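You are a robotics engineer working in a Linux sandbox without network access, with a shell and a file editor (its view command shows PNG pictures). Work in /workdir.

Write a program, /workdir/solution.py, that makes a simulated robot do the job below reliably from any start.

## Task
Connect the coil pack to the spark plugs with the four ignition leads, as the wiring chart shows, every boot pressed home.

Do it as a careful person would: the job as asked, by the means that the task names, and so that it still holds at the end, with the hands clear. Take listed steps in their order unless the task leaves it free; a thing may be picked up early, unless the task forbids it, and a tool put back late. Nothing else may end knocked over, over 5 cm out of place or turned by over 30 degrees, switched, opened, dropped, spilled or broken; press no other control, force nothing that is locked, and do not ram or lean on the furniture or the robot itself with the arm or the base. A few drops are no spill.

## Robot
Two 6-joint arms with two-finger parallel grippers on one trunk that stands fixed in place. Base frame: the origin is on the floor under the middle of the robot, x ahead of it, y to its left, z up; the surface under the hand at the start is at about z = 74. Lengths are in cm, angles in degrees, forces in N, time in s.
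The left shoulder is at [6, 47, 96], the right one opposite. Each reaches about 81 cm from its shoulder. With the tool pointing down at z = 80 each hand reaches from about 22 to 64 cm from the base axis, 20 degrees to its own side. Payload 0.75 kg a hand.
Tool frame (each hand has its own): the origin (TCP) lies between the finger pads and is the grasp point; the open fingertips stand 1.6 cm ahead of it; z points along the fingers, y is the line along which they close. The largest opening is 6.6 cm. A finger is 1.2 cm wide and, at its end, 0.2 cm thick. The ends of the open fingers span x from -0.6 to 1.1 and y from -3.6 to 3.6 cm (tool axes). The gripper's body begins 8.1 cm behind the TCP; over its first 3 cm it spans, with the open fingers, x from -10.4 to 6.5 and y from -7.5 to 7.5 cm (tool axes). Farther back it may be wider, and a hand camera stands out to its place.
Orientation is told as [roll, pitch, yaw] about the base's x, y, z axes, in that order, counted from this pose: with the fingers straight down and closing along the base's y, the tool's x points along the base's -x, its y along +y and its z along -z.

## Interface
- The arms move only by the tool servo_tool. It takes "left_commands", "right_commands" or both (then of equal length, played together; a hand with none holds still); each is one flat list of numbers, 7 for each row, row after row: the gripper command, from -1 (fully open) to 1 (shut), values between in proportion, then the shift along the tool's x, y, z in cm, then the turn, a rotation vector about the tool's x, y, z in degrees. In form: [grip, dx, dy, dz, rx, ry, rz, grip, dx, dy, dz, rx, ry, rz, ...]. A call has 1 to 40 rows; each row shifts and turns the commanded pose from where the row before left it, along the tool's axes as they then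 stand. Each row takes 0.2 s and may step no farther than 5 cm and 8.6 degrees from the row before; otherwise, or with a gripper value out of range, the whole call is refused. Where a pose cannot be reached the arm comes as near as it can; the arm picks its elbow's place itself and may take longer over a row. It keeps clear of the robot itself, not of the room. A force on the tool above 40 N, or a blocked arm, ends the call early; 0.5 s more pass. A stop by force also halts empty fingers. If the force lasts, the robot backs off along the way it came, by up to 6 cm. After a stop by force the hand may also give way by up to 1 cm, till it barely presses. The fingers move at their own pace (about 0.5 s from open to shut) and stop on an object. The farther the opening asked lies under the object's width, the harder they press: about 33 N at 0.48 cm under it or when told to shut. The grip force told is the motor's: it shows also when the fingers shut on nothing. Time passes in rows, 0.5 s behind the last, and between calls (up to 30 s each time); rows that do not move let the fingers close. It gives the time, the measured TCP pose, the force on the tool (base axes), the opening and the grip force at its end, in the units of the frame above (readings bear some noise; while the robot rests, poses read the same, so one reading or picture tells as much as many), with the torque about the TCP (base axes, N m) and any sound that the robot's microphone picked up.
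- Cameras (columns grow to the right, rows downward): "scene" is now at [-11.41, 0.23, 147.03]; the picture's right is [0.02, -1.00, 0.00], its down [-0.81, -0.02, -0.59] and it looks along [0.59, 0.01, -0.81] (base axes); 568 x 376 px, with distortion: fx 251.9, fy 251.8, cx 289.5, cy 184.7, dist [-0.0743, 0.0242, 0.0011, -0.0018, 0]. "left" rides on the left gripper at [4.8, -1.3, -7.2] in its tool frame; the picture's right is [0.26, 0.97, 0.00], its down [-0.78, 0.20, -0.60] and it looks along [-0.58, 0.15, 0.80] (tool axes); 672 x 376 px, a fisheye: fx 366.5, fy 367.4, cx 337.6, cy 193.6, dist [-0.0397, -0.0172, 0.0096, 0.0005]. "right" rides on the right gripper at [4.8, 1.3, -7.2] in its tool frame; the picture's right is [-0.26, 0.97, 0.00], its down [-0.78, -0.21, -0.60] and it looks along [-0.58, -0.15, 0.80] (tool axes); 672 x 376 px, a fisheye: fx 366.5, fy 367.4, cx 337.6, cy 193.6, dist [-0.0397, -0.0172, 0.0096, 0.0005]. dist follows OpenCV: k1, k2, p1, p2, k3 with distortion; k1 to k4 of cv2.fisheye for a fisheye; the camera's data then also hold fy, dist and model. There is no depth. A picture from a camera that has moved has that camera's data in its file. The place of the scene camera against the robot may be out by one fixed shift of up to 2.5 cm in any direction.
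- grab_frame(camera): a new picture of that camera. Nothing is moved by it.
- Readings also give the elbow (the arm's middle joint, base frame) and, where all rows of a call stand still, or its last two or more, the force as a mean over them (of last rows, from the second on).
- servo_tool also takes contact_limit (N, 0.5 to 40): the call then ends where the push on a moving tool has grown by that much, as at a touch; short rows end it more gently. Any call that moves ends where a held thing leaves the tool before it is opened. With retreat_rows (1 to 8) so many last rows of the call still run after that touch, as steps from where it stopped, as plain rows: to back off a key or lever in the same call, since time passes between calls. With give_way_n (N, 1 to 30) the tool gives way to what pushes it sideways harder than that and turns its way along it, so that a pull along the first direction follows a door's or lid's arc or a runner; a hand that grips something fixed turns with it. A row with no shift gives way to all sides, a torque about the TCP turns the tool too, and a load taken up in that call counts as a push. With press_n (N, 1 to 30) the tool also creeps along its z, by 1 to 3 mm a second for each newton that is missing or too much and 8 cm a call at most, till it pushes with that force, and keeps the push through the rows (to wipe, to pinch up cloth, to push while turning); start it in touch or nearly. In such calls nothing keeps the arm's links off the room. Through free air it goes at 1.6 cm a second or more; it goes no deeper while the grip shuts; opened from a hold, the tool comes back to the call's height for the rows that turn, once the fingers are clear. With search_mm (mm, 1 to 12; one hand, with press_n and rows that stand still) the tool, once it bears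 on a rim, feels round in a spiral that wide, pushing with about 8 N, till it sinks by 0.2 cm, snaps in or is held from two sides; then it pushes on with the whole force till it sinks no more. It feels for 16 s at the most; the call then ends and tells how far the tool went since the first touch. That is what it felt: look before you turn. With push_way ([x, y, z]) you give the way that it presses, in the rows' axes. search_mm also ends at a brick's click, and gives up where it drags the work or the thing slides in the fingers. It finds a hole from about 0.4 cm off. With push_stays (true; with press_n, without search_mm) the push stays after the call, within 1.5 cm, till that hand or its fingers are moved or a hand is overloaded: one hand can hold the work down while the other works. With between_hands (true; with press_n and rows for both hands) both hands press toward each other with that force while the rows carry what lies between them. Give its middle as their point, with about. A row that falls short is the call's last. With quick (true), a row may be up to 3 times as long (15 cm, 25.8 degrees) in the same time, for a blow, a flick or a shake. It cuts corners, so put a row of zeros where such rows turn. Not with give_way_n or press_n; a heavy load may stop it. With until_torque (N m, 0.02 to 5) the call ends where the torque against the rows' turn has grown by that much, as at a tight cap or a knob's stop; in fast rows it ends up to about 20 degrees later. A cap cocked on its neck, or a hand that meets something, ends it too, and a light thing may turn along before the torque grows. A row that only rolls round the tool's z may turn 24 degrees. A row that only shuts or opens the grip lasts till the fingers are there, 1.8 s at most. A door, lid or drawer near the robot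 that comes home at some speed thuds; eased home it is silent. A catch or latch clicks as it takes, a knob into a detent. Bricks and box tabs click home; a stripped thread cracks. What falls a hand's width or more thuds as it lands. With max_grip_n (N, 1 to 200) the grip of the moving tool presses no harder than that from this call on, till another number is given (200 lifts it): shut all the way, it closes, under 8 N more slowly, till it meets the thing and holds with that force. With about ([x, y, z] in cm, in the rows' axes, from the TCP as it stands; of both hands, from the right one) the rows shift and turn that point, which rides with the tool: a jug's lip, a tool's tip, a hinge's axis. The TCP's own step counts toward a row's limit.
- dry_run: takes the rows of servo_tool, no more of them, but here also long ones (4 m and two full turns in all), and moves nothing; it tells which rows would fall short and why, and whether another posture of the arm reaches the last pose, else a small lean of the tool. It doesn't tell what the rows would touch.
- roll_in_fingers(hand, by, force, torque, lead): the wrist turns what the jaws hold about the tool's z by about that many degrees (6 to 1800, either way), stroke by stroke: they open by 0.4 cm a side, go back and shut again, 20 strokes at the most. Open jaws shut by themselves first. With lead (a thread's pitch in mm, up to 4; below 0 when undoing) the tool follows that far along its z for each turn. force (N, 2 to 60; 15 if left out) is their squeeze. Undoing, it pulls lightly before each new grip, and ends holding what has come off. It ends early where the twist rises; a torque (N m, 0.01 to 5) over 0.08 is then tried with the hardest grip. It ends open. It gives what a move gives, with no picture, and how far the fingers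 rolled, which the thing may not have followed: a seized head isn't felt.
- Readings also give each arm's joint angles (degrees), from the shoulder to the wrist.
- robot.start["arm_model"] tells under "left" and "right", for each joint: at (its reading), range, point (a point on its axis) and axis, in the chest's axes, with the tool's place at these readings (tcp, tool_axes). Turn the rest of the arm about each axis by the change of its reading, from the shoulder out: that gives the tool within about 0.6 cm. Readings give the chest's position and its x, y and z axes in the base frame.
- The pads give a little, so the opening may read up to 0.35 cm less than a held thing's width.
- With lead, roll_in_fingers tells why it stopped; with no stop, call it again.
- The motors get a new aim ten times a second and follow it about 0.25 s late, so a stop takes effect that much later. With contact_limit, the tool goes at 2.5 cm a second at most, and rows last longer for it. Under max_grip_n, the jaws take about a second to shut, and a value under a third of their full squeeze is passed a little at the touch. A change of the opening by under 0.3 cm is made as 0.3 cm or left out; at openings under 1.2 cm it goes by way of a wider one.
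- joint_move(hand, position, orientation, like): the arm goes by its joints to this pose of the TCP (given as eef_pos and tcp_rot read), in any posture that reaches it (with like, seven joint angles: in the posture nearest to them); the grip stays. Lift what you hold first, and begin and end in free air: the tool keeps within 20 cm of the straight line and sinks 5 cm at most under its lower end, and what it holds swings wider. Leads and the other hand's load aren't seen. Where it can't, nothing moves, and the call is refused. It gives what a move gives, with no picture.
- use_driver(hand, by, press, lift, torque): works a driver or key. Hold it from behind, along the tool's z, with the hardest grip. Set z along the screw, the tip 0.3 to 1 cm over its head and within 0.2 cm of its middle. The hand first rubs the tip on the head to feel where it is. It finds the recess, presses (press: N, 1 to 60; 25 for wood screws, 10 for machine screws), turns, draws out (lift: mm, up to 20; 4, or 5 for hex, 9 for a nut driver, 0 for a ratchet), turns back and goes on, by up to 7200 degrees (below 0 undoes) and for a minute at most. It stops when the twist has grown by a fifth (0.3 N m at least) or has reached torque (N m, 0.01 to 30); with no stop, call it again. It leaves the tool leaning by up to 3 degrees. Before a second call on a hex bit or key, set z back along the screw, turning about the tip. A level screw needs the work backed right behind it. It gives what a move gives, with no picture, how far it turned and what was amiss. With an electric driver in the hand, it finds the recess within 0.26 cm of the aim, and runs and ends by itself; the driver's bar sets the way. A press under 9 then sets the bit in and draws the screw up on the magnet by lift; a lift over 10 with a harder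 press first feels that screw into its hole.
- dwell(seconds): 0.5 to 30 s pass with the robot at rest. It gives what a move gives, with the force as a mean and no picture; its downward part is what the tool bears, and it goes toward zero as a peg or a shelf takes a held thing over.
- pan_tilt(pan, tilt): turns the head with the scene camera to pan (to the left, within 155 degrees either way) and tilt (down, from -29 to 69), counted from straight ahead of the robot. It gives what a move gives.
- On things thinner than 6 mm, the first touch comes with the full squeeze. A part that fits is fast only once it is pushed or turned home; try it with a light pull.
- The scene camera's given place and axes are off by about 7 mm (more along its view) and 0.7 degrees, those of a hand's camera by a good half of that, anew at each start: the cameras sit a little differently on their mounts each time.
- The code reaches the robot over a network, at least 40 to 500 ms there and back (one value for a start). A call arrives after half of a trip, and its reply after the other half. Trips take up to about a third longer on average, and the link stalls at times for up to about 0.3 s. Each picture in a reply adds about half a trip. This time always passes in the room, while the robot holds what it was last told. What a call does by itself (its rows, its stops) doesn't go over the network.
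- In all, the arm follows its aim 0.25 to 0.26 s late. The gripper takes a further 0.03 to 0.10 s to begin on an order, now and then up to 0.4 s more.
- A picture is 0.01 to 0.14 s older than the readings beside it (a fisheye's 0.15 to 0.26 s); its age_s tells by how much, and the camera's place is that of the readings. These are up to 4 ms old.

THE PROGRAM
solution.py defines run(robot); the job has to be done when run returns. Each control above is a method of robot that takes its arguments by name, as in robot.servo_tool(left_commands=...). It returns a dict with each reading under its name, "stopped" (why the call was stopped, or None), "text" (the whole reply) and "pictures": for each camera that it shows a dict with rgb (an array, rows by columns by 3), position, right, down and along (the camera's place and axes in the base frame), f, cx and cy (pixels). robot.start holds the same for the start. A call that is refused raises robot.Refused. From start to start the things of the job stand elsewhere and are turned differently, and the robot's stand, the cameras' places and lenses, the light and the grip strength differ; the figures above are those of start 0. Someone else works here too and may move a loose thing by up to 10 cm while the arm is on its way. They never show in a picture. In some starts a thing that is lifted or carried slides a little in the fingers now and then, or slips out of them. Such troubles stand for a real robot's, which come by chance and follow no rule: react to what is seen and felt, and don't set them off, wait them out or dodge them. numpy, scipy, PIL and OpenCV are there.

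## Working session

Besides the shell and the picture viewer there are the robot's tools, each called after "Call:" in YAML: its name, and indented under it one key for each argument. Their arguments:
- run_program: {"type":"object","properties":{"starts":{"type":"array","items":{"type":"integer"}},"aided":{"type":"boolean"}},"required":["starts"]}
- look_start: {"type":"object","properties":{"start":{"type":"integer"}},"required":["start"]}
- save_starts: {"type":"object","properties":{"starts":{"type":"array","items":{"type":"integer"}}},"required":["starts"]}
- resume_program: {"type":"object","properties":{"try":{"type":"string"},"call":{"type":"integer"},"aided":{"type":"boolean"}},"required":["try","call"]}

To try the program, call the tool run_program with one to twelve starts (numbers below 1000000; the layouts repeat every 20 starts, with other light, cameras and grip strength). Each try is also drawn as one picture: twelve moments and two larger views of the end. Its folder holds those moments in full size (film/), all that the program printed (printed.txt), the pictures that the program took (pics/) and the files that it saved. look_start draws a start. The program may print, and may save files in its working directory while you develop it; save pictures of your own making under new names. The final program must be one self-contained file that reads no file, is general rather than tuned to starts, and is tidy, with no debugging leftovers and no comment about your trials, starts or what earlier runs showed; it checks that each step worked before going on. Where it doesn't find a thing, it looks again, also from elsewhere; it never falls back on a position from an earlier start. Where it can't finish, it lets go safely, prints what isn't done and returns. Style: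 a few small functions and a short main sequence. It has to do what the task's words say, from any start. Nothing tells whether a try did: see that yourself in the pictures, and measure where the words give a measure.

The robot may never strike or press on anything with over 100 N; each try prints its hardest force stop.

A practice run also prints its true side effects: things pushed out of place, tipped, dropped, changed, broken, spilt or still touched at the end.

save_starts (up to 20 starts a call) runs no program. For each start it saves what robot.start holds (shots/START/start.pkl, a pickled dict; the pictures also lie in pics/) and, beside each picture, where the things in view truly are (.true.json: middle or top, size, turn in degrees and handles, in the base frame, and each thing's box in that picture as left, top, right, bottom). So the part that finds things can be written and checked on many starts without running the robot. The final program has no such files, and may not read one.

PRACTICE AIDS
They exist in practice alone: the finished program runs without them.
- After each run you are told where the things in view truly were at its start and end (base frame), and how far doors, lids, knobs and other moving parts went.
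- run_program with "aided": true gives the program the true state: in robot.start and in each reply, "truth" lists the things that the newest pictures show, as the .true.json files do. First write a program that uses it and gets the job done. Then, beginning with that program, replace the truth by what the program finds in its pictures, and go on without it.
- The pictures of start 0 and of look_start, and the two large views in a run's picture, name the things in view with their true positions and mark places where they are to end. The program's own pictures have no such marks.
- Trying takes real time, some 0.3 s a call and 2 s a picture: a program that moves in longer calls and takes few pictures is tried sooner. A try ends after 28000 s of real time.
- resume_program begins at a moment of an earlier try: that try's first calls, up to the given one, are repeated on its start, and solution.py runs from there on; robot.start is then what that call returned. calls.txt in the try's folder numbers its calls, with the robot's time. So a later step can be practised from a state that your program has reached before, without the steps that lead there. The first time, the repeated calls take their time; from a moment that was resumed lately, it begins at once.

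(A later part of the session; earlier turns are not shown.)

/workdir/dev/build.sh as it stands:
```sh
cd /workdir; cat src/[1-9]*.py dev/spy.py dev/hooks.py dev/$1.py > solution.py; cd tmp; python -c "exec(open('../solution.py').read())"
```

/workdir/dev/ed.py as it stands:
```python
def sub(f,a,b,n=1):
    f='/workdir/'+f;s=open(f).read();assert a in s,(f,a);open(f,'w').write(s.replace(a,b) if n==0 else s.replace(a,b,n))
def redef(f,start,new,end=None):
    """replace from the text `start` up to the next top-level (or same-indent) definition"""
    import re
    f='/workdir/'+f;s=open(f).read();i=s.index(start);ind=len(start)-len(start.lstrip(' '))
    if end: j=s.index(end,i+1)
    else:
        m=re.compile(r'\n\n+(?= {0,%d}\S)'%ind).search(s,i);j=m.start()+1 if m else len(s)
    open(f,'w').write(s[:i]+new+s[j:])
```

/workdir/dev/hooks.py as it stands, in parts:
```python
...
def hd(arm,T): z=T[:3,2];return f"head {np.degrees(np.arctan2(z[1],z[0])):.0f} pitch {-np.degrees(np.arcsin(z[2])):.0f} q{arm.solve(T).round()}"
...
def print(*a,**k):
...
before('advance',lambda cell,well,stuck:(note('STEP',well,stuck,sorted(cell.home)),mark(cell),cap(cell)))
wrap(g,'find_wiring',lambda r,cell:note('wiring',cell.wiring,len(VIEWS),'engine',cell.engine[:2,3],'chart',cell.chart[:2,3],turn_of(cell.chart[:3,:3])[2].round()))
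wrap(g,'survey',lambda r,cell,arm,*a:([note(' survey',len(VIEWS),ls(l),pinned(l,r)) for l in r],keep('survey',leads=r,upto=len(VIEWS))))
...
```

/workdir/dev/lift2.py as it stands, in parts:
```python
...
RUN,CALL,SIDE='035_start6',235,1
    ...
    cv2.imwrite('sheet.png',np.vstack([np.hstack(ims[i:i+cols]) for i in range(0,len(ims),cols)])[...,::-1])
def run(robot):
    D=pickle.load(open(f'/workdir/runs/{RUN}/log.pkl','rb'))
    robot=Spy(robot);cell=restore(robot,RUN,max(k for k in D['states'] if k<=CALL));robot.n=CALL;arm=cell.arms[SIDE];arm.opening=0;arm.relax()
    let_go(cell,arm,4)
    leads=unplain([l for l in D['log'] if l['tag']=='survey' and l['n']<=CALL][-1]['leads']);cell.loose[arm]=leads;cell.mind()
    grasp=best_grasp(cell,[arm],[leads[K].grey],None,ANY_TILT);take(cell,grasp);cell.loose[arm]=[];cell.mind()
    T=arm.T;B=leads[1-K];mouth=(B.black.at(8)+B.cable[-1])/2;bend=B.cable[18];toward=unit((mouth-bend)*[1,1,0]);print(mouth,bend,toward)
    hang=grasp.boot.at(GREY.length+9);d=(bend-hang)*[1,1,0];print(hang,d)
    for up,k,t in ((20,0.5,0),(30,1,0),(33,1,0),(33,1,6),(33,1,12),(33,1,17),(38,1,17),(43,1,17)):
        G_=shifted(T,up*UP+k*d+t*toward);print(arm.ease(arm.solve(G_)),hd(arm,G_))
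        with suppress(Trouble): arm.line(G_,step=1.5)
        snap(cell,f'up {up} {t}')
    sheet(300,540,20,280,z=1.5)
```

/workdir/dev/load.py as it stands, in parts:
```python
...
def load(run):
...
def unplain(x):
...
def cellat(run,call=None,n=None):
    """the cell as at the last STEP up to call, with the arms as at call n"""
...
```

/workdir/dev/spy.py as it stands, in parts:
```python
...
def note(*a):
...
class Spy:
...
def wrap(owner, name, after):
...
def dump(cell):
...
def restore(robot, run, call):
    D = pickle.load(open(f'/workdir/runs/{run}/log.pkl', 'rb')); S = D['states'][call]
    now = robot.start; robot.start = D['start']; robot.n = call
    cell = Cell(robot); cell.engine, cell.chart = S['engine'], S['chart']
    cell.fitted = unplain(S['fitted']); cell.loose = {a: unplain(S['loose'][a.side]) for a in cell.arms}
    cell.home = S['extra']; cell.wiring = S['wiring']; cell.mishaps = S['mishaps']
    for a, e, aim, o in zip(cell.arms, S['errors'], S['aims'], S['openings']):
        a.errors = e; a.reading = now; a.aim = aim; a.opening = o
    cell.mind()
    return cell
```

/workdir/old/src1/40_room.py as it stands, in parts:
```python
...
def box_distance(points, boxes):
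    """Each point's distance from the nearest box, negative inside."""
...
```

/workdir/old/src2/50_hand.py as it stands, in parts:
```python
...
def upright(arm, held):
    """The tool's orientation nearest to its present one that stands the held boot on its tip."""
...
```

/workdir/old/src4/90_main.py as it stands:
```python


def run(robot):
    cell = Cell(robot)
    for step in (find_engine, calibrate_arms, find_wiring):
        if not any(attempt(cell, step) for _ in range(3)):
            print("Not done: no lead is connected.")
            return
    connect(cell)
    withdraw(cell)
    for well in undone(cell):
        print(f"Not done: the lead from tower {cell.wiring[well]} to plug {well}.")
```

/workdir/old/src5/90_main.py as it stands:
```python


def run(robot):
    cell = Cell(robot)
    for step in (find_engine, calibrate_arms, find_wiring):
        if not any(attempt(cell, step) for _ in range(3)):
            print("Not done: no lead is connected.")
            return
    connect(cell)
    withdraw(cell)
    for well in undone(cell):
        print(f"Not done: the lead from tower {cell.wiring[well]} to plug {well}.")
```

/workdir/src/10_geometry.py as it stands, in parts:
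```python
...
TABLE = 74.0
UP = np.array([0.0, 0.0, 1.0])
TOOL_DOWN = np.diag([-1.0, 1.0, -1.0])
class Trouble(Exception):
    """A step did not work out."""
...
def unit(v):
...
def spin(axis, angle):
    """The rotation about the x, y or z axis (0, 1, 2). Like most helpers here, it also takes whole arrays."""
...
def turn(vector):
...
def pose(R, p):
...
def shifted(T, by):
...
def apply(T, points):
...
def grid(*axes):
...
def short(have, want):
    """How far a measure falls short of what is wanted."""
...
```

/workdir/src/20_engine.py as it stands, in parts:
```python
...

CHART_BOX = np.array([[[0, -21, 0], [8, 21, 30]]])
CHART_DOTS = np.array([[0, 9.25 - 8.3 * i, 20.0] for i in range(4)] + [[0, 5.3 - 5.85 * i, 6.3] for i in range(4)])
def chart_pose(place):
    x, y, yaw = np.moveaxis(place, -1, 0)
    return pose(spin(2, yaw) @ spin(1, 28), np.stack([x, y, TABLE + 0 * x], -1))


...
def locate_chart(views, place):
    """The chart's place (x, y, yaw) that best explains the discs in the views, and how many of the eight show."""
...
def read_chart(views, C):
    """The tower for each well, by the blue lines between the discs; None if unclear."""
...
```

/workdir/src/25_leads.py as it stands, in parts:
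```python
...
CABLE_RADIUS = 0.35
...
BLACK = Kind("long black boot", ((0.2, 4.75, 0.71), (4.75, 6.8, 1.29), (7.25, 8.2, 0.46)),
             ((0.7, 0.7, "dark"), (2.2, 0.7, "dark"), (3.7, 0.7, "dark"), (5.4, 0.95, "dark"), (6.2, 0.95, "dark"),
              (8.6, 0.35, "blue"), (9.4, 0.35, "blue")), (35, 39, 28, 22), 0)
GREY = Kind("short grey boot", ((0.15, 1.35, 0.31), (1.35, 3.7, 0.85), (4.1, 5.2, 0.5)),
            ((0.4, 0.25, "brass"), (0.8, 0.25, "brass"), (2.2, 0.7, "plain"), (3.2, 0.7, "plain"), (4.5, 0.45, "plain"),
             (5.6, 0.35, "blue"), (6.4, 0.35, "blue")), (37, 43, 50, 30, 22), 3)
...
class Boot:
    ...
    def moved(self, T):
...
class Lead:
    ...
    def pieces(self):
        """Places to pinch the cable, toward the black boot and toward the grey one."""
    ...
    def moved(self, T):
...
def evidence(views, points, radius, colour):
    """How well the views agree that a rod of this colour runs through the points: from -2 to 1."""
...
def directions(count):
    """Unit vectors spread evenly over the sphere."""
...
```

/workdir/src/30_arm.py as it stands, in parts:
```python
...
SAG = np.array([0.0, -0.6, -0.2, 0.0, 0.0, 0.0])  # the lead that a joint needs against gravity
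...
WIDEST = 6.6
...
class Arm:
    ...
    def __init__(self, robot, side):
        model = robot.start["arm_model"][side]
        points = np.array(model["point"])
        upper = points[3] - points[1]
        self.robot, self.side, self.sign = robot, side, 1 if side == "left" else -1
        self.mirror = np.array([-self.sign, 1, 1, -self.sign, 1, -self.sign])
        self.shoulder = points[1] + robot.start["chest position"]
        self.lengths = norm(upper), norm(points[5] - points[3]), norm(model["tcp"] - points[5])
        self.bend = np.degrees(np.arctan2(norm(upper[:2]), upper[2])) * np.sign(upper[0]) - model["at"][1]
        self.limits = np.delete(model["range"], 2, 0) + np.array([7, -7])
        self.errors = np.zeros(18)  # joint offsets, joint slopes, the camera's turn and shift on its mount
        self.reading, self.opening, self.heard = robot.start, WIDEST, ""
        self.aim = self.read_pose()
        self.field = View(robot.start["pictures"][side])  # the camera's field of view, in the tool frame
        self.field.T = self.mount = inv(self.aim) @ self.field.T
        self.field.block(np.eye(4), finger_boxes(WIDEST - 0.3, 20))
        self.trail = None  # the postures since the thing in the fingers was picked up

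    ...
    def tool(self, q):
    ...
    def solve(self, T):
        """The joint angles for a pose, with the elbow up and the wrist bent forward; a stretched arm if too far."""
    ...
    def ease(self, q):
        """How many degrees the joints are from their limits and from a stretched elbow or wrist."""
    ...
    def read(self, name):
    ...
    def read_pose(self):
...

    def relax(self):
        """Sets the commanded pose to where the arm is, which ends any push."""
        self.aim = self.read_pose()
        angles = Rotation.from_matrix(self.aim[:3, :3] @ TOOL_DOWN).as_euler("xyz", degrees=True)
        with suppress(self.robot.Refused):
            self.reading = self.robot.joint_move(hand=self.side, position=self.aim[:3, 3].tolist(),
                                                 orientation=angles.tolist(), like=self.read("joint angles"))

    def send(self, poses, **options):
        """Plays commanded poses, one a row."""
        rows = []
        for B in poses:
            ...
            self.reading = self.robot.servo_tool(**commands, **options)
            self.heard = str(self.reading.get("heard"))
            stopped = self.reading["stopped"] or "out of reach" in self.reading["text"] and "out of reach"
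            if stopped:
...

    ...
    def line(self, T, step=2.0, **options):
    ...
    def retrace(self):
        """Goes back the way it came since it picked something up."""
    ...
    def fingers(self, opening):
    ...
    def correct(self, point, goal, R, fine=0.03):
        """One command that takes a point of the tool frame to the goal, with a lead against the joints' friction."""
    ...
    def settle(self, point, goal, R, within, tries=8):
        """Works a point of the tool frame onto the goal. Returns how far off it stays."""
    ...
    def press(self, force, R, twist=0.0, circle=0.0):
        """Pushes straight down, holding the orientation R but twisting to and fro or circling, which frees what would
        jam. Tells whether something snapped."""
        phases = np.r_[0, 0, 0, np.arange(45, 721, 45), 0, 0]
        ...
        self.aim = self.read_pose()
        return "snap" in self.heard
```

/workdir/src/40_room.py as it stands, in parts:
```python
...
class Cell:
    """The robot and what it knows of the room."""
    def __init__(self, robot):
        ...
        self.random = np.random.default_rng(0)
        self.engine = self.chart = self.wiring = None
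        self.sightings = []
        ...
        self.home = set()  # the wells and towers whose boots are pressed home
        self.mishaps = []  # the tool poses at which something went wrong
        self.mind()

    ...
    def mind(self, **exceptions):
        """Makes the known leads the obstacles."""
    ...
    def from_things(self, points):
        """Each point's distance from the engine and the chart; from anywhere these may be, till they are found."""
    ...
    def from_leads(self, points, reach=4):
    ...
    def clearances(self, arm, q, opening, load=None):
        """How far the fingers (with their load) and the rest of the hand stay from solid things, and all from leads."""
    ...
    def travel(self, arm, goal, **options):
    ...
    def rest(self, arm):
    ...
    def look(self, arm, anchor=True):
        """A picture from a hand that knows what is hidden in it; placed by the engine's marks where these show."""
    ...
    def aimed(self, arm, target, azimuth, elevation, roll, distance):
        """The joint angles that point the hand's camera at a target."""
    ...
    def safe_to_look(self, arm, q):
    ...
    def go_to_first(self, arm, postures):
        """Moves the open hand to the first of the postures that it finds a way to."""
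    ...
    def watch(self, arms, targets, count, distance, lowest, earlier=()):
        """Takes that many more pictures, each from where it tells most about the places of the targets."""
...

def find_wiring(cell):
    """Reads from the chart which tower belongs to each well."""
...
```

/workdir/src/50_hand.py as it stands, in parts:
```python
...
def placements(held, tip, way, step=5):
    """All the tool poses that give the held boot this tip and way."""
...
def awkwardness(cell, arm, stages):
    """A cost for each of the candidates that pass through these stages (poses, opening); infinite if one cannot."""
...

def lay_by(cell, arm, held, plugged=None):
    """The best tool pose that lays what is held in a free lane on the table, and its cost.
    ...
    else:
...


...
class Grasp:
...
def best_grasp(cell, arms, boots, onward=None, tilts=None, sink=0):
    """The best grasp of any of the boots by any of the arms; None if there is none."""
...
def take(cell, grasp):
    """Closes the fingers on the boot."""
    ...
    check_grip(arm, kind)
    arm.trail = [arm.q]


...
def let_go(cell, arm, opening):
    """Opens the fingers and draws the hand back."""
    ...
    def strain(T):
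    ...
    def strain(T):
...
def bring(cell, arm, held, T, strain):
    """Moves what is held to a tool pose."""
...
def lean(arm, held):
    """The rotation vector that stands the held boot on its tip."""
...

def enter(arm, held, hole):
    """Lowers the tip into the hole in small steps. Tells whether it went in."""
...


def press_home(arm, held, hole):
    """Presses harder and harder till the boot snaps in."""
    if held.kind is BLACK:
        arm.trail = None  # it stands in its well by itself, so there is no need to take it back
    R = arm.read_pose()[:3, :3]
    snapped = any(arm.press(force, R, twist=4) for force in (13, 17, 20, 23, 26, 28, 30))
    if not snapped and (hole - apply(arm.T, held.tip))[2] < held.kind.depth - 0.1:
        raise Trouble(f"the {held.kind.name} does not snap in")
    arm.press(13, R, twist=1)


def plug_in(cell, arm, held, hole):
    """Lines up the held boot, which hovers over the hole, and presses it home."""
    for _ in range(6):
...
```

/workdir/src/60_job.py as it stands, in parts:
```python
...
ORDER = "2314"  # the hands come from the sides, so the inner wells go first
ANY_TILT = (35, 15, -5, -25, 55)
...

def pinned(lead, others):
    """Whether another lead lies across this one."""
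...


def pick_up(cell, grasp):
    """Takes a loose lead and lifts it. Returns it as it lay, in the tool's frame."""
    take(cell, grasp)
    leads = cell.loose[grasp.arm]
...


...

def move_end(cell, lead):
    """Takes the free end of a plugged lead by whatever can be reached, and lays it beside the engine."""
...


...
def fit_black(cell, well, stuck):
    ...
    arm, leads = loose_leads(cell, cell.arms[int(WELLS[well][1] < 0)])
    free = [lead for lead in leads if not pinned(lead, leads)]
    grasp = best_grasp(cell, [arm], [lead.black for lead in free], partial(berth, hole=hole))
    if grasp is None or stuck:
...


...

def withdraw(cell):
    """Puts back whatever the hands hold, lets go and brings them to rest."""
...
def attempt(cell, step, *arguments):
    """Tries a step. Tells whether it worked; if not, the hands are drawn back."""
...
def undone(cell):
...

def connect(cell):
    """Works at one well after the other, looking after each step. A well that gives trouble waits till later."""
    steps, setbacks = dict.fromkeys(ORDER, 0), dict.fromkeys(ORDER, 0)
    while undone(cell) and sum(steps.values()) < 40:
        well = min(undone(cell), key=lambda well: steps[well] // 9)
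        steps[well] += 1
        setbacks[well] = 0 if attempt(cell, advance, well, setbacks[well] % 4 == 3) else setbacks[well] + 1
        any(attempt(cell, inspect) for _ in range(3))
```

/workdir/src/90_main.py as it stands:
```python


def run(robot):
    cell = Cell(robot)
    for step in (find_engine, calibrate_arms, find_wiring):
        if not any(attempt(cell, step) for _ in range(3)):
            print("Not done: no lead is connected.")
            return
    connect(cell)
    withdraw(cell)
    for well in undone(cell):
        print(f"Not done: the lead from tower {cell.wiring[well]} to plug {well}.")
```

View /workdir/tmp/a.png

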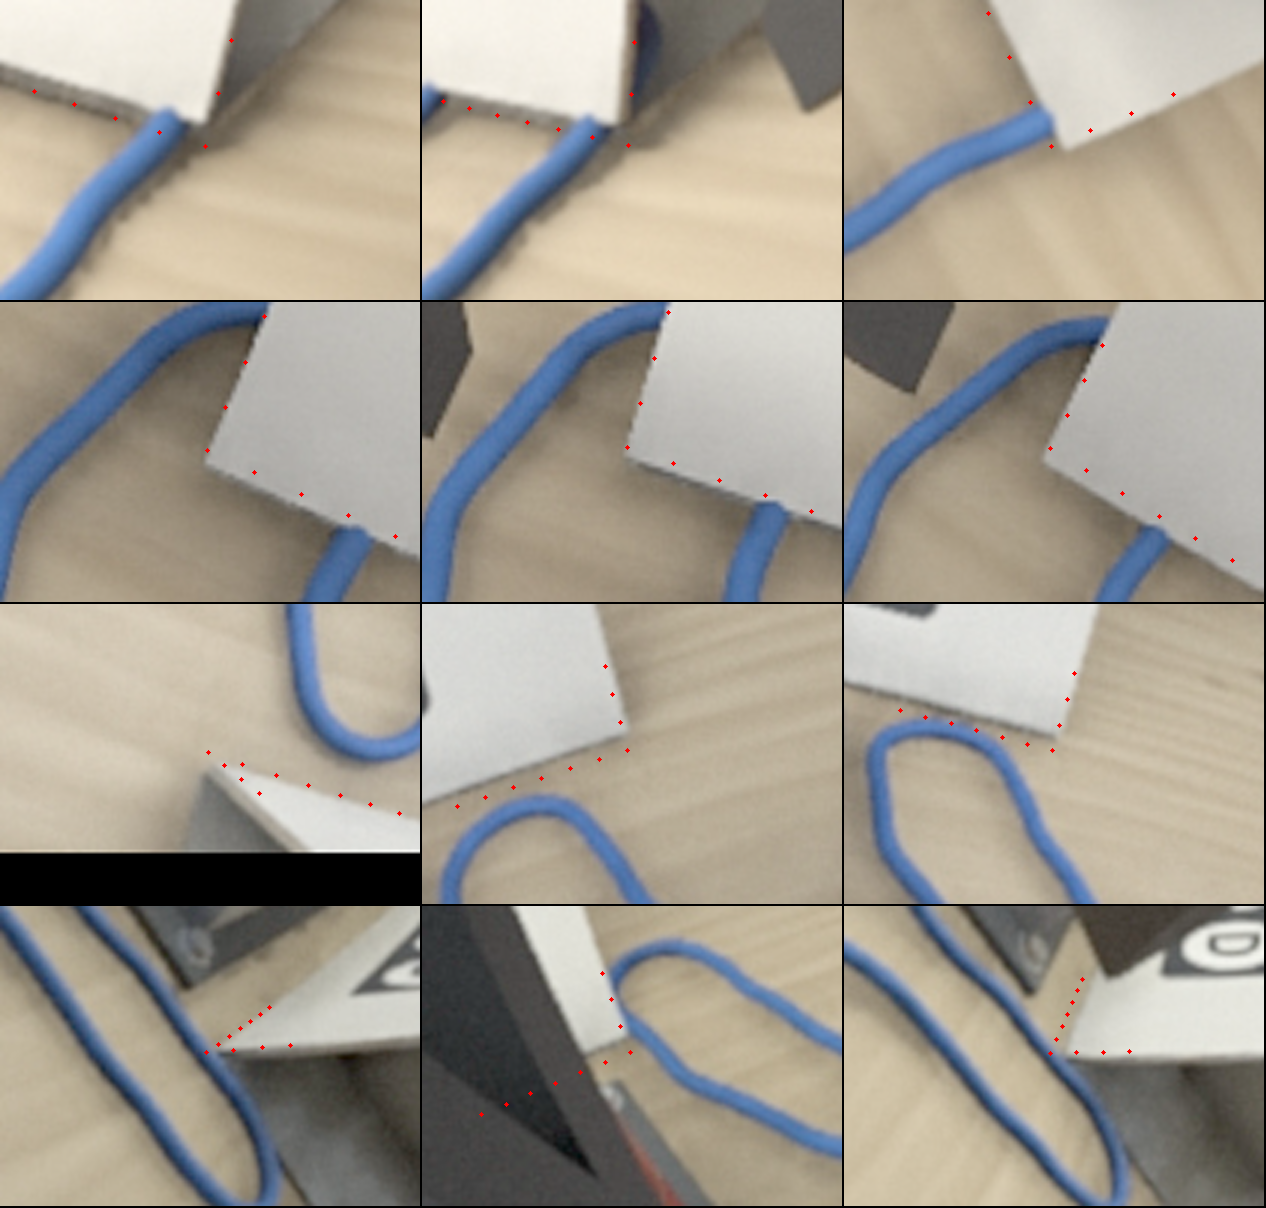

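```bash
cd /workdir; python - <<'E'
exec(open('dev/ed.py').read())
# A: relax without sag
redef('src/30_arm.py','    def relax','''    def relax(self):
        """Commands the pose that just keeps the arm where it is, which ends any push."""
        self.aim = self.tool(self.solve(self.read_pose()) + SAG)
        angles = Rotation.from_matrix(self.aim[:3, :3] @ TOOL_DOWN).as_euler("xyz", degrees=True)
        with suppress(self.robot.Refused):
            self.reading = self.robot.joint_move(hand=self.side, position=self.aim[:3, 3].tolist(),
                                                 orientation=angles.tolist(), like=self.read("joint angles"))
''')
# C: snap memory
sub('src/30_arm.py','self.reading, self.opening, self.heard = robot.start, WIDEST, ""','self.reading, self.opening, self.snapped = robot.start, WIDEST, False')
sub('src/30_arm.py','''            self.heard = str(self.reading.get("heard"))
''','''            self.snapped |= "snap" in str(self.reading.get("heard"))
''')
sub('src/30_arm.py','''        """Pushes straight down, holding the orientation R but twisting to and fro or circling, which frees what would
        jam. Tells whether something snapped."""''','''        """Pushes straight down at the orientation R, twisting to and fro or circling, which frees what would jam."""''')
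sub('src/30_arm.py','''        return "snap" in self.heard
''','')
sub('src/50_hand.py','''    arm.trail = [arm.q]
''','''    arm.trail, arm.snapped = [arm.q], False
''')
redef('src/50_hand.py','def enter','''def sunk(arm, held, hole):
    return (hole - apply(arm.T, held.tip))[2]


def enter(arm, held, hole):
    """Lowers the tip into the hole in small steps. Tells whether it went in."""
    R, stalls = turn(lean(arm, held)) @ arm.T[:3, :3], 0
    arm.settle(held.tip, hole + 0.35 * UP, R, 0.08)
    for _ in range(14):
        off = apply(arm.T, held.tip) - hole
        step = 0.45 if off[2] < -0.4 else 0.22 if norm(off[:2]) < 0.1 or off[2] < -0.2 else 0
        arm.correct(held.tip, hole + (off[2] - step) * UP, R)
        depth = sunk(arm, held, hole)
        stalls = stalls + 1 if step and depth + off[2] < 0.06 and depth > -0.2 else 0
        if stalls == 2 or depth > min(0.55 * held.kind.depth, 1.6):
            break
    arm.press(7, arm.aim[:3, :3], circle=0.2)
    return sunk(arm, held, hole) > 0.45
''')
redef('src/50_hand.py','def press_home','''def press_home(arm, held, hole):
    """Presses harder and harder till the boot snaps in."""
    if held.kind is BLACK:
        arm.trail = None  # it stands in its well by itself, so there is no need to take it back
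    R = arm.read_pose()[:3, :3]
    for force in (13, 17, 20, 23, 26, 28, 30):
        if arm.snapped or sunk(arm, held, hole) > held.kind.depth + 0.6:
            break
        arm.press(force, R, twist=4)
    if not arm.snapped and sunk(arm, held, hole) < held.kind.depth - 0.1:
        raise Trouble(f"the {held.kind.name} does not snap in")
    arm.press(13, R, twist=1)
''')
# B: backing off
redef('src/60_job.py','def withdraw','''def back_off(cell, arm):
    """Moves the hand a little, the way that frees it most."""
    q = arm.solve(shifted(arm.T, 3 * directions(60)))
    freedom = np.minimum(cell.clearances(arm, q, arm.opening), 3) @ [2, 2, 1] + np.minimum(arm.ease(q), 3)
    arm.line(arm.tool(q[freedom.argmax()]), step=1)


def withdraw(cell):
    """Puts back whatever the hands hold, lets go and brings them to rest."""
    for arm in sorted(cell.arms, key=lambda arm: arm.trail is not None):
        with suppress(Trouble):
            arm.relax()
            if arm.trail and arm.read("width") > 0.3:
                arm.retrace()
        with suppress(Trouble):
            if arm.opening < WIDEST:
                let_go(cell, arm, max(arm.opening, arm.read("width") + 1.5))
        for _ in range(3):
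            with suppress(Trouble):
                cell.rest(arm)
                break
            with suppress(Trouble):
                back_off(cell, arm)
        arm.relax()
''')
# chart: locate again without reading again
redef('src/40_room.py','def find_wiring','''def find_chart(cell):
    """Finds the chart, and reads from it which tower belongs to each well."""
    place, views = np.r_[apply(cell.engine, [12, 0, 0])[:2], 0], []
    angles = grid(np.arange(-40, 41, 10), (25, 33, 41), (-25, 0, 25), (34, 38, 42))
    angles = angles[np.argsort(norm((angles - [0, 30, 0, 38]) / [15, 10, 15, 6], axis=-1))]
    for arm, aside in zip(itertools.cycle(cell.arms), (0, 0, -7, 7, 9, -9, -18, 18)):
        target = apply(chart_pose(place), [0, aside - 2, 17])
        if cell.go_to_first(arm, cell.safe_to_look(arm, cell.aimed(arm, target, *angles.T))):
            views.append(cell.look(arm))
            cell.rest(arm)
            place, count = locate_chart(views, place)
            if len(views) > 1 and count >= (6 if cell.wiring else 7):
                cell.wiring = cell.wiring or read_chart(views, chart_pose(place))
                if cell.wiring:
                    cell.chart = chart_pose(place)
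                    return
    raise Trouble("the wiring chart cannot be read")
''')
sub('src/60_job.py','find_wiring','find_chart');sub('dev/hooks.py',"'find_wiring'","'find_chart'")
E
cat > src/55_snag.py <<'E'


# ---------------------------------------------------------------- a cable that is caught in the chart

def footing(cell):
    """The chart's frame stood upright."""
    return cell.chart @ pose(spin(1, -CHART_LEAN), np.zeros(3))


def caught(cell, lead):
    """Whether the cable runs into the seam between the chart's board and its foot."""
    x, y, _ = apply(inv(footing(cell)), lead.cable).T
    return ((x[:-1] < 0.7) != (x[1:] < 0.7))[np.abs(y[1:]) < CHART_HALF - 0.2].any()


def astride(arm, F, opening, back=0.0, out=0.0, up=0.0):
    """The tool pose with one fingertip on the seam and the other against the board's side, shifted as told."""
    yaw = np.degrees(np.arcsin(1.7 / max(opening, 3.6)))
    R = spin(2, -arm.sign * yaw) @ spin(1, -31) @ TOOL_DOWN
    inner = np.array([0.5 + back + 0.53 * up, arm.sign * (CHART_HALF + out - opening * R[1, 1]), 0.85 + up])
    return F @ pose(R, inner + R @ [0.5, arm.sign * opening / 2, -1.6])


def squeeze_out(cell, arm, home):
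    """Pinches across the chart's corner, which works the cable along the seam and out of it."""
    F = footing(cell)

    def move(opening, **shift):
        T = astride(arm, F, opening, **shift)
        with suppress(Trouble):
            arm.line(T, step=0.7)
            arm.settle(np.zeros(3), T[:3, 3], T[:3, :3], 0.15, tries=3)

    arm.opening = WIDEST
    cell.travel(arm, arm.solve(astride(arm, F, WIDEST, back=-4, out=1.5, up=4)))
    for back, out, up in ((0, 1.2, 1.5), (0, -0.3, 1.5), (0, -0.3, 0)):
        move(WIDEST, back=back, out=out, up=up)
    arm.opening = 0
    for _ in range(15):
        before = arm.read("width")
        with suppress(Trouble):
            arm.fingers(0)
        move(arm.read("width"), back=0.3)
        arm.reading = cell.robot.dwell(seconds=8)
        if arm.read("width") > before - 0.05:
            break
    F = home
    for back in (-1.2, -0.8) * 5:  # the chart springs the other way when the cable comes out
        move(arm.read("width"), back=back, out=2.3)
        arm.reading = cell.robot.dwell(seconds=8)
    let_go(cell, arm, arm.read("width") + 1.5)
    cell.rest(arm)


def free_from_chart(cell, arm):
    """Frees the cable that is caught near this hand's corner of the chart, and keeps the chart about in its place."""
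    home = footing(cell)
    for _ in range(4):
        squeeze_out(cell, arm, home)
        cell.chart = None
        find_chart(cell)
        seam = apply(footing(cell), grid([-0.9], arm.sign * (CHART_HALF - np.arange(-0.5, 7, 0.25)), [0.5]))
        views = cell.watch([arm], seam[::4], 3, 20, 25)
        if evidence(views, seam, CABLE_RADIUS, "blue").max() < -0.2:
            return
    raise Trouble("a lead stays caught in the chart")
E
python - <<'E'
exec(open('/workdir/dev/ed.py').read())
sub('src/20_engine.py','CHART_BOX = np.array([[[0, -21, 0], [8, 21, 30]]])','CHART_HALF, CHART_LEAN = 21, 28\nCHART_BOX = np.array([[[0, -CHART_HALF, 0], [8, CHART_HALF, 30]]])')
sub('src/20_engine.py','spin(1, 28)','spin(1, CHART_LEAN)')
E
cat > tmp/t.py <<'E'
exec(open('/workdir/dev/load.py').read())
for run,call,k,side in (('035_start4',236,1,1),('035_start13',89,0,0),('035_start13',394,2,0),('035_start19',232,1,1),('035_start0',341,4,1)):
    cell,D=cellat(run,call);arm=cell.arms[side];leads=unplain([l for l in D['log'] if l['tag']=='survey'][k]['leads']);print(run,[caught(cell,l) for l in leads]);F=footing(cell)
    for kw in (dict(opening=6.6,back=-4,out=1.5,up=4),dict(opening=6.6,out=-.3),dict(opening=3.6),dict(opening=0.6,back=-1,out=2.3)):
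        T=astride(arm,F,**kw);q=arm.solve(T);print('  ',hd(arm,T),arm.ease(q).round(),cell.clearances(arm,q[None],kw['opening']),apply(inv(F)@T,[[-.5,s*kw['opening']/2,1.6] for s in (-1,1)]).round(2).tolist())
E
python tmp/t.py
```

```text
035_start4 [np.True_, np.False_]
   head 7 pitch 59 q[ 17.  37.  93. -15.  20.  23.] 8.0 [[1.8  6.3  3.65]] [[0.32, -22.5, 4.85], [-1.38, -16.12, 4.85]]
   head 7 pitch 59 q[ 18.  46.  85. -17.  20.  26.] 8.0 [[-1.    2.74  3.65]] [[2.2, -20.7, 0.85], [0.5, -14.32, 0.85]]
   head 20 pitch 59 q[ 12.  45.  88.  13.  18. -19.] 6.0 [[-0.74  2.36  3.65]] [[2.2, -21.0, 0.85], [0.5, -17.83, 0.85]]
   head 20 pitch 59 q[  9.  41.  96.  24.  14. -32.] 2.0 [[0.03 4.79 3.65]] [[-0.22, -23.3, 0.85], [-0.5, -22.77, 0.85]]
035_start13 [np.False_, np.False_]
   head -16 pitch 59 q[20. 38. 92. -6. 20.  9.] 8.0 [[1.8  4.59 3.65]] [[-1.38, 16.12, 4.85], [0.32, 22.5, 4.85]]
   head -16 pitch 59 q[21. 46. 84. -8. 19. 12.] 7.0 [[-1.    0.87  3.65]] [[0.5, 14.32, 0.85], [2.2, 20.7, 0.85]]
   head -29 pitch 59 q[ 16.  46.  85.  21.  20. -31.] 8.0 [[-0.74  2.36  3.65]] [[0.5, 17.83, 0.85], [2.2, 21.0, 0.85]]
   head -29 pitch 59 q[ 12.  42.  93.  31.  18. -44.] 6.0 [[0.03 4.79 3.65]] [[-0.5, 22.77, 0.85], [-0.22, 23.3, 0.85]]
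035_start13 [np.False_]
   head -16 pitch 59 q[20. 38. 92. -6. 20.  9.] 8.0 [[1.8  4.59 3.19]] [[-1.38, 16.12, 4.85], [0.32, 22.5, 4.85]]
   head -16 pitch 59 q[21. 46. 84. -8. 19. 12.] 7.0 [[-1.    0.87  0.46]] [[0.5, 14.32, 0.85], [2.2, 20.7, 0.85]]
   head -29 pitch 59 q[ 16.  46.  85.  21.  20. -31.] 8.0 [[-0.74  2.36 -0.19]] [[0.5, 17.83, 0.85], [2.2, 21.0, 0.85]]
   head -29 pitch 59 q[ 12.  42.  93.  31.  18. -44.] 6.0 [[ 0.03  4.79 -0.43]] [[-0.5, 22.77, 0.85], [-0.22, 23.3, 0.85]]
035_start19 [np.False_, np.False_]
   head 14 pitch 59 q[ 43.  39.  89. -32.  28.  54.] 16.0 [[-1.59  2.07  3.65]] [[0.32, -22.5, 4.85], [-1.38, -16.12, 4.85]]
   head 14 pitch 59 q[ 43.  48.  80. -32.  28.  54.] 15.0 [[-2.76 -0.62  3.65]] [[2.2, -20.7, 0.85], [0.5, -14.32, 0.85]]
   head 27 pitch 59 q[ 38.  45.  87. -18.  18.  27.] 6.0 [[-0.74 -0.29  3.65]] [[2.2, -21.0, 0.85], [0.5, -17.83, 0.85]]
   head 27 pitch 59 q[ 36.  40.  97. -21.  13.  28.] 1.0 [[0.03 1.13 3.65]] [[-0.22, -23.3, 0.85], [-0.5, -22.77, 0.85]]
035_start0 [np.False_, np.False_]
   head 13 pitch 59 q[ 31.  30. 107. -36.  16.  51.] 4.0 [[1.8  4.5  3.65]] [[0.32, -22.5, 4.85], [-1.38, -16.12, 4.85]]
   head 13 pitch 59 q[ 32.  39. 100. -41.  15.  56.] 3.0 [[-1.    0.83  3.65]] [[2.2, -20.7, 0.85], [0.5, -14.32, 0.85]]
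   head 26 pitch 59 q[ 26.  37. 104.  -2.   8.   2.] -4.0 [[-0.74  2.36  3.65]] [[2.2, -21.0, 0.85], [0.5, -17.83, 0.85]]
   head 26 pitch 59 q[ 23.  33. 112.  23.   4. -25.] -8.0 [[0.03 4.79 3.65]] [[-0.22, -23.3, 0.85], [-0.5, -22.77, 0.85]]Traceback (most recent call last):
  File "<stdin>", line 100, in <module>
  File "<string>", line 2, in sub
AssertionError: ('/workdir/src/60_job.py', 'find_wiring')
```

```bash
cd /workdir; python - <<'E'
exec(open('dev/ed.py').read())
sub('src/90_main.py','find_wiring','find_chart');sub('dev/hooks.py',"'find_wiring'","'find_chart'")
E
cat > tmp/t.py <<'E'
exec(open('/workdir/dev/load.py').read())
for run,call,k,side in (('035_start4',236,1,1),('035_start13',89,0,0),('035_start13',394,2,0)):
    cell,D=cellat(run,call);arm=cell.arms[side];L=[l for l in D['log'] if l['tag']=='survey'][k];leads=unplain(L['leads']);F=footing(cell)
    V=D['views'][L['upto']-10:L['upto']]
    print(np.c_[apply(inv(F),leads[0].cable),evidence(V,leads[0].cable,.35,'blue')][8:30].round(1).tolist())
E
python tmp/t.py
```

```text
[[-5.6, -15.6, 0.1, 0.6], [-4.6, -15.2, 0.1, 0.6], [-3.7, -14.9, 0.1, 0.5], [-2.7, -14.8, 0.1, 0.5], [-1.7, -14.9, 0.2, 0.5], [-0.7, -14.9, 0.1, 0.3], [0.3, -14.7, 0.0, -0.2], [1.3, -14.5, 0.0, 0.0], [2.3, -14.3, 0.0, 0.0], [3.2, -14.1, 0.0, 0.0], [4.2, -13.9, 0.0, 0.0], [5.2, -13.6, 0.0, 0.0], [6.1, -13.4, 0.0, 0.0], [7.1, -13.1, 0.1, 0.0], [8.1, -12.9, 0.1, 0.0], [9.1, -12.7, 0.1, 0.0], [10.0, -12.4, 0.1, 0.0], [11.0, -12.2, 0.2, 0.0], [12.0, -11.9, 0.2, 0.0], [12.9, -11.7, 0.2, 0.0], [13.9, -11.5, 0.2, 0.0], [14.9, -11.2, 0.3, 0.0]]
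[[-5.1, 23.0, 0.3, 0.7], [-4.2, 23.4, 0.3, 0.7], [-3.2, 23.6, 0.4, 0.7], [-2.2, 23.6, 0.3, 0.7], [-1.2, 23.4, 0.4, 0.7], [-0.3, 23.2, 0.5, 0.7], [0.7, 23.0, 0.6, 0.7], [1.7, 22.7, 0.8, 0.7], [2.5, 22.2, 1.0, 0.7], [3.1, 21.4, 1.1, 0.6], [3.4, 20.5, 1.2, 0.4], [3.8, 19.5, 1.3, 0.0], [4.1, 18.6, 1.3, 0.0], [4.4, 17.6, 1.4, 0.0], [4.8, 16.7, 1.5, 0.0], [5.1, 15.8, 1.6, 0.0], [5.4, 14.8, 1.6, 0.0], [5.8, 13.9, 1.7, 0.0], [6.1, 12.9, 1.8, 0.0], [6.4, 12.0, 1.9, 0.0], [6.8, 11.1, 1.9, 0.0], [7.1, 10.1, 2.0, 0.0]]
[[-5.0, 22.9, 0.2, 0.7], [-4.1, 23.3, 0.1, 0.7], [-3.1, 23.6, 0.2, 0.8], [-2.1, 23.5, 0.3, 0.8], [-1.2, 23.3, 0.4, 0.7], [-0.2, 23.1, 0.5, 0.8], [0.8, 23.0, 0.6, 0.8], [1.8, 22.7, 0.7, 0.7], [2.6, 22.2, 0.9, 0.7], [3.2, 21.4, 1.0, 0.6], [3.6, 20.5, 1.0, 0.3], [4.0, 19.6, 1.0, 0.0], [4.4, 18.7, 1.0, 0.0], [4.8, 17.8, 1.0, 0.0], [5.2, 16.8, 1.0, 0.0], [5.6, 15.9, 1.0, 0.0], [6.0, 15.0, 1.0, 0.0], [6.4, 14.1, 1.0, 0.0], [6.8, 13.2, 0.9, 0.0], [7.2, 12.3, 0.9, 0.0], [7.6, 11.3, 0.9, 0.0], [8.0, 10.4, 0.9, 0.0]]
```

```bash
cd /workdir; python - <<'E'
exec(open('dev/ed.py').read())
redef('src/55_snag.py','def footing','''def upright(chart):
    return chart @ pose(spin(1, -CHART_LEAN), np.zeros(3))
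''')
redef('src/55_snag.py','def caught','''def caught(cell, arm, leads):
    """Whether a cable runs into the seam between the chart's board and its foot, near this hand's corner."""
    F = upright(cell.chart)
    cables = apply(inv(F), np.vstack([lead.cable for lead in leads]))
    if box_distance(cables, [[[1.2, -CHART_HALF, 0], [8, CHART_HALF, 3]]]).min() > 0.5:
        return False
    seam = apply(F, grid((-0.4, -0.9), arm.sign * (CHART_HALF - np.arange(0, 7, 0.25)), [0.5]))
    return evidence(cell.watch([arm], seam[::4], 3, 20, 25), seam, CABLE_RADIUS, "blue").max() > -0.2
''')
s=open('src/55_snag.py').read()
s=s[:s.index('def squeeze_out')]+'''def bear(arm, T, seconds=0):
    """Moves to a pose in touch with something that gives, and stays there."""
    with suppress(Trouble):
        arm.line(T, step=0.7)
        arm.settle(np.zeros(3), T[:3, 3], T[:3, :3], 0.15, tries=3)
    if seconds:
        arm.reading = arm.robot.dwell(seconds=seconds)


def squeeze_out(cell, arm):
    """Pinches across the chart's corner, which works the cable along the seam and out of it."""
    F = upright(cell.chart)
    arm.opening = WIDEST
    cell.travel(arm, arm.solve(astride(arm, F, WIDEST, back=-4, out=1.5, up=4)))
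    for out, up in ((1.2, 1.5), (-0.3, 1.5), (-0.3, 0)):
        bear(arm, astride(arm, F, WIDEST, out=out, up=up))
    for _ in range(15):
        before = arm.read("width")
        with suppress(Trouble):
            arm.fingers(0)
        bear(arm, astride(arm, F, arm.read("width"), back=0.3), 8)
        if arm.read("width") > before - 0.05:
            break
    for back in (-1.2, -0.8) * 5:  # the chart springs the other way when the cable comes out
        bear(arm, astride(arm, upright(cell.chart_home), arm.read("width"), back=back, out=2.3), 8)
    let_go(cell, arm, arm.read("width") + 1.5)
    cell.rest(arm)
'''
open('src/55_snag.py','w').write(s)
sub('src/40_room.py','self.engine = self.chart = self.wiring = None','self.engine = self.chart = self.chart_home = self.wiring = None')
sub('src/40_room.py','''                    cell.chart = chart_pose(place)
''','''                    cell.chart = chart_pose(place)
                    cell.chart_home = cell.chart if cell.chart_home is None else cell.chart_home
''')
sub('src/40_room.py','''    place, views = np.r_[apply(cell.engine, [12, 0, 0])[:2], 0], []
''','''    place, views, cell.chart = np.r_[apply(cell.engine, [12, 0, 0])[:2], 0], [], None
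''')
sub('src/40_room.py','self.mishaps = []  # the tool poses at which something went wrong','self.mishaps = []  # the tool poses that were tried in vain')
# laying down
redef('src/50_hand.py','def lay_by','''def lay_at(cell, arm, held, middles, ways, rise, costs=0):
    """The best tool pose that lays what is held in one of these places, coming from above, and its cost."""
    T = np.array([placements(held, middle + held.kind.grip * way, way, 10) for middle, way in zip(middles, ways)])
    cost = (10 * T[..., 2, 1] ** 2 + np.reshape(costs, (-1, 1))).ravel()
    T, loose = T.reshape(-1, 4, 4), 2 * held.kind.radius + 0.9
    cost += awkwardness(cell, arm, [(T, loose), (shifted(T, rise * UP), loose)])
    return T[cost.argmin()], cost.min()


def lay_by(cell, arm, held, plugged=None):
    """The best tool pose that lays what is held in a free lane on the table, and its cost.
    If the lead's other end is a plugged boot, the lane lies within the cable's reach."""
    if plugged is None:
        x, y, heading = grid((33, 37), np.arange(24, 49, 4) * arm.sign, (165, 180, 195)).T
    else:
        heading = np.arange(100, 161, 15) * arm.sign
        x, y, _ = (plugged.tip + 19 * spin(2, heading)[..., 0]).T
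    middles, ways = np.column_stack([x, y, np.full(len(x), TABLE + 1.8)]), spin(2, heading)[..., 0]
    lanes = middles[:, None] - ways[:, None] * np.linspace(-7, 2 if plugged else 22, 8)[:, None] + 2 * UP
    crowded = (short(np.minimum(cell.from_things(lanes), cell.from_leads(lanes, 10)), 9) ** 2).mean(-1)
    freest = np.argsort(crowded)[:4]
    return lay_at(cell, arm, held, middles[freest], ways[freest], 5 if plugged else 21, 0.3 * crowded[freest])
''')
redef('src/60_job.py','def pinned','''def crossings(course, other):
    """The places along a course where another lead crosses it, and how far above it that lead lies there."""
    apart = other.course() - course[:, None]
    crossed = norm(apart[..., :2], axis=-1) < 0.3
    return np.nonzero(crossed)[0], apart[crossed, 2]


def pinned(lead, others):
    """Whether another lead lies across this one."""
    return any((crossings(lead.course(), other)[1] > -0.1).any() for other in others if other is not lead)
''')
sub('src/60_job.py','''    pick_up(cell, grasp)
    T, _ = lay_by''','''    pick_up(cell, grasp)
    cell.mishaps.append(grasp.T)
    T, _ = lay_by''')
redef('src/60_job.py','def move_end','''def shift_end(cell, grasp, onward, height, strain=None):
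    """Lifts one end of a lead to a height over the table and lays it down where onward says. Returns it as it lies."""
    take(cell, grasp)
    arm, held = grasp.arm, grasp.held
    cell.mind(carried=grasp.boot)
    arm.line(shifted(arm.T, max(2.5, TABLE + height - arm.T[2, 3]) * UP), step=0.8)
    T, _ = onward(cell, arm, held)
    bring(cell, arm, held, shifted(T, 5 * UP), strain and strain(held))
    arm.line(T, step=1.2)
    let_go(cell, arm, 2 * held.kind.radius + 1.4)
    return held.moved(T)


def move_end(cell, lead):
    """Takes the free end of a plugged lead by whatever can be reached, and lays it beside the engine."""
    onward = partial(lay_by, plugged=lead.black)
    grasp = best_grasp(cell, cell.arms, [part for part in (lead.grey, *lead.pieces[1]) if part], onward, ANY_TILT)
    end = shift_end(cell, grasp, onward, 13, partial(tethered, plugged=lead.black))
    lead.grey = Boot(GREY, end.tip, end.way)


def untwist(cell, arm, leads):
    """Of two leads that each lie across the other, lifts an upper end over into the other's loop."""
    ends = []
    for lead, other in itertools.permutations(leads, 2):
        for boot, course in ((lead.black, lead.course()), (lead.grey, lead.course()[::-1])):
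            places, heights = crossings(course, other)
            if boot and len(places) and heights[places < places[0] + 8].mean() < 0:
                ends.append((places[0], boot, course[places[-1]], other.cable[[0, -1]].mean(0)))
    if not ends:
        return move_lead(cell, arm, leads)
    _, boot, pivot, mouth = min(ends, key=lambda end: end[0])
    way, reach = unit((mouth - pivot) * [1, 1, 0]), min(norm(boot.middle - pivot), norm(mouth - pivot) - 2)
    onward = partial(lay_at, middles=[np.r_[(pivot + reach * way)[:2], TABLE + 2.4]], ways=[way], rise=5)
    shift_end(cell, best_grasp(cell, [arm], [boot], onward, ANY_TILT), onward, 7)
''')
sub('src/60_job.py','''    free = [lead for lead in leads if not pinned(lead, leads)]
''','''    if caught(cell, arm, leads):
        squeeze_out(cell, arm)
        return find_chart(cell)
    free = [lead for lead in leads if not pinned(lead, leads)]
    if not free and not stuck:
        return untwist(cell, arm, leads)
''')
redef('src/60_job.py','def connect','''def connect(cell):
    """Works at one well after the other, looking after each step. A well that gives trouble waits till later."""
    steps, idle = dict.fromkeys(ORDER, 0), dict.fromkeys(ORDER, 0)
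    while undone(cell) and sum(steps.values()) < 48:
        well, before = min(undone(cell), key=lambda well: steps[well] // 10), set(cell.home)
        attempt(cell, advance, well, idle[well] % 4 == 3)
        any(attempt(cell, inspect) for _ in range(3))
        steps[well] += 1
        idle[well] = 0 if cell.home - before else idle[well] + 1
''')
sub('dev/spy.py',"cell.engine, cell.chart = S['engine'], S['chart']","cell.engine, cell.chart = S['engine'], S['chart']; cell.chart_home = D['states'][min(D['states'])]['chart']")
s=open('dev/hooks.py').read()
s+='''
before('untwist',lambda *a:note(' UNTWIST'))
wrap(g,'caught',lambda r,*a:r and note(' CAUGHT'))
def chart_true(): return [(t['centre'],t['yaw'],t['tilt']) for t in G['robot'].truth or [] if 'chart' in t['name']]
SHEET=[]
def _bore(r,arm,T,seconds=0):
    cell=G['cell'];v=cell.look(arm,anchor=False);SHEET.append(255*(v.rgb[::-1,::-1][100:330,150:520]/255)**.7)
    note(' bear',arm.T[:3,3]-T[:3,3],arm.read('contact_force'),arm.read('width'),chart_true())
    ims=SHEET+[SHEET[0]*0]*(-len(SHEET)%4);cv2.imwrite('sheet.png',np.vstack([np.hstack(ims[i:i+4]) for i in range(0,len(ims),4)])[...,::-1].astype(np.uint8))
wrap(g,'bear',_bore)
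'''
open('dev/hooks.py','w').write(s)
open('dev/part.py','w').write('''
def run(robot):
    robot=Spy(robot)
    try:
        if RUN: cell=restore(robot,RUN,CALL)
        else:
            cell=Cell(robot)
            for step in (find_engine, calibrate_arms, find_chart): step(cell)
        for k in range(STEPS):
            if WELL in cell.home: break
            attempt(cell,advance,WELL,False)
        note('END',sorted(cell.home))
    except Cap: note('CAP')
    except Exception: note('CRASH',traceback.format_exc()[-1200:])
    dump(G['cell'])
''')
E
cat > dev/part.sh <<'E'
cd /workdir; (echo "RUN,CALL,WELL,STEPS=$1"; cat dev/part.py) > dev/_p.py; sh dev/build.sh _p
E
sh dev/part.sh "'035_start13',58,'2',3"
cat > tmp/t.py <<'E'
exec(open('/workdir/dev/load.py').read())
def shift_end(cell,grasp,onward,*a):
    print('  ',grasp and (grasp.boot.kind.name,grasp.boot.middle,hd(grasp.arm,grasp.T),grasp.cost),onward.keywords)
    if grasp: T,c=onward(cell,grasp.arm,grasp.held);print('    ',hd(grasp.arm,T),c)
def move_lead(*a): print('   move_lead')
for run,ks,side in (('035_start0',(0,1,2),0),('035_start6',range(1,9),1)):
    cell,D=cellat(run,58);arm=cell.arms[side];S=[l for l in D['log'] if l['tag']=='survey']
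    for k in ks:
        leads=cell.loose[arm]=unplain(S[k]['leads']);cell.mind();print(run,k,[pinned(l,leads) for l in leads]);untwist(cell,arm,leads)
E
python tmp/t.py
```

```text
035_start0 0 [True, True]
   ('short grey boot', array([33.03, 36.03, 74.84]), 'head -161 pitch 76 q[ 16.  24. 124.  11.  43. -16.]', np.float64(6.767879897712051)) {'middles': [array([36.82, 29.74, 76.4 ])], 'ways': [array([-1.  , -0.09,  0.  ])], 'rise': 5}
     head -175 pitch 75 q[ 24.  30. 108.   9.  56.  24.] 0.24885134235584871
035_start0 1 [True, True]
   ('short grey boot', array([34.88, 39.47, 74.76]), 'head -157 pitch 80 q[ 10.  24. 125.   9.  41.  22.]', np.float64(29.96509882174963)) {'middles': [array([39.54, 37.25, 76.4 ])], 'ways': [array([-0.84, -0.54,  0.  ])], 'rise': 5}
     head -147 pitch 75 q[ 10.  28. 111.  13.  52.  34.] 0.09956636313124534
035_start0 2 [True, True]
   ('short grey boot', array([35.28, 41.86, 74.81]), 'head -172 pitch 80 q[  8.  24. 124.   4.  42.  33.]', np.float64(25.526171835316095)) {'middles': [array([38.96, 38.81, 76.4 ])], 'ways': [array([-0.74, -0.67,  0.  ])], 'rise': 5}
     head -138 pitch 75 q[  6.  27. 115.  15.  50.  38.] 0.0
035_start6 1 [True, True]
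   ('short grey boot', array([ 28.24, -32.23,  74.79]), 'head 140 pitch 78 q[ 24.  19. 135.  21.  33.  20.]', np.float64(6.994501524557087)) {'middles': [array([ 38.37, -42.07,  76.4 ])], 'ways': [array([-0.58, -0.82,  0.  ])], 'rise': 5}
     head -158 pitch 72 q[ 11.  29. 110.  -4.  58. -42.] 0.6540383790740223
035_start6 2 [True, True]
   ('long black boot', array([ 32.71, -43.54,  75.33]), 'head -164 pitch 80 q[  8.  20. 130.  -2.  40.  -3.]', np.float64(3.9632241890623163)) {'middles': [array([ 37.55, -33.77,  76.4 ])], 'ways': [array([-0.93,  0.36,  0.  ])], 'rise': 5}
     head 159 pitch 75 q[ 17.  28. 112.  11.  53.  30.] 2.062938553265769
035_start6 3 [True, True]
   ('long black boot', array([ 32.71, -47.93,  75.26]), 'head -167 pitch 80 q[ -0.  20. 130.  -3.  39.  -7.]', np.float64(4.111367238088046)) {'middles': [array([ 37.45, -36.77,  76.4 ])], 'ways': [array([-0.87,  0.5 ,  0.  ])], 'rise': 5}
     head 150 pitch 75 q[ 11.  26. 115.  13.  50.  32.] 2.211194186248644
035_start6 4 [True, True]
   ('long black boot', array([ 33.  , -47.78,  75.3 ]), 'head -175 pitch 61 q[  0.  32. 115.  -3.  63.  -2.]', np.float64(4.242885477359556e-05)) {'middles': [array([ 38.05, -48.8 ,  76.4 ])], 'ways': [array([0.14, 0.99, 0.  ])], 'rise': 5}
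     head 96 pitch 54 q[-23.  31. 118.  38.  57.  50.] 2.198208087163922
035_start6 5 [True, True]
   ('long black boot', array([ 33.07, -47.71,  75.33]), 'head -174 pitch 61 q[  1.  31. 114.  -3.  63.  -3.]', np.float64(3.664847940122287)) {'middles': [array([ 37.87, -37.67,  76.4 ])], 'ways': [array([-0.86,  0.51,  0.  ])], 'rise': 5}
     head 149 pitch 55 q[  4.  38. 101.  20.  72.  23.] 2.1647819921114957
035_start6 6 [True, True]
   ('long black boot', array([ 32.88, -48.04,  75.36]), 'head 180 pitch 80 q[ -2.  20. 130.  -0.  40.  -1.]', np.float64(4.320577709323846)) {'middles': [array([ 38.23, -38.98,  76.4 ])], 'ways': [array([-0.84,  0.54,  0.  ])], 'rise': 5}
     head 148 pitch 75 q[  8.  27. 115.  12.  51.  31.] 2.420577571413733
035_start6 7 [True, True]
   ('short grey boot', array([ 39.5 , -34.23,  76.06]), 'head 112 pitch 59 q[  4.  31. 113.  38.  53. -47.]', np.float64(37.531202641151296)) {'middles': [array([ 43.2 , -31.94,  76.4 ])], 'ways': [array([-0.93, -0.36,  0.  ])], 'rise': 5}
     head -55 pitch 69 q[ 33.  30. 110. -31.  44.  34.] 6.767739745181715
035_start6 8 [True, True]
   ('short grey boot', array([ 44.9 , -39.4 ,  75.01]), 'head -125 pitch 58 q[ 20.  45.  86. -18.  76. 136.]', np.float64(7.0990849952763835)) {'middles': [array([ 40.34, -44.53,  76.4 ])], 'ways': [array([-0.22,  0.98, -0.  ])], 'rise': 5}
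     head -77 pitch 65 q[ 19.  24. 122. -38.  43. 127.] 0.0
```

```bash
cd /workdir; python - <<'E'
exec(open('dev/ed.py').read())
sub('src/40_room.py','''    place, views, cell.chart = np.r_[apply(cell.engine, [12, 0, 0])[:2], 0], [], None
''','''    place, views = np.r_[apply(cell.engine, [12, 0, 0])[:2], 0], []
''')
E
sh dev/part.sh "'035_start13',58,'2',2"
```

```text
(no output)
```

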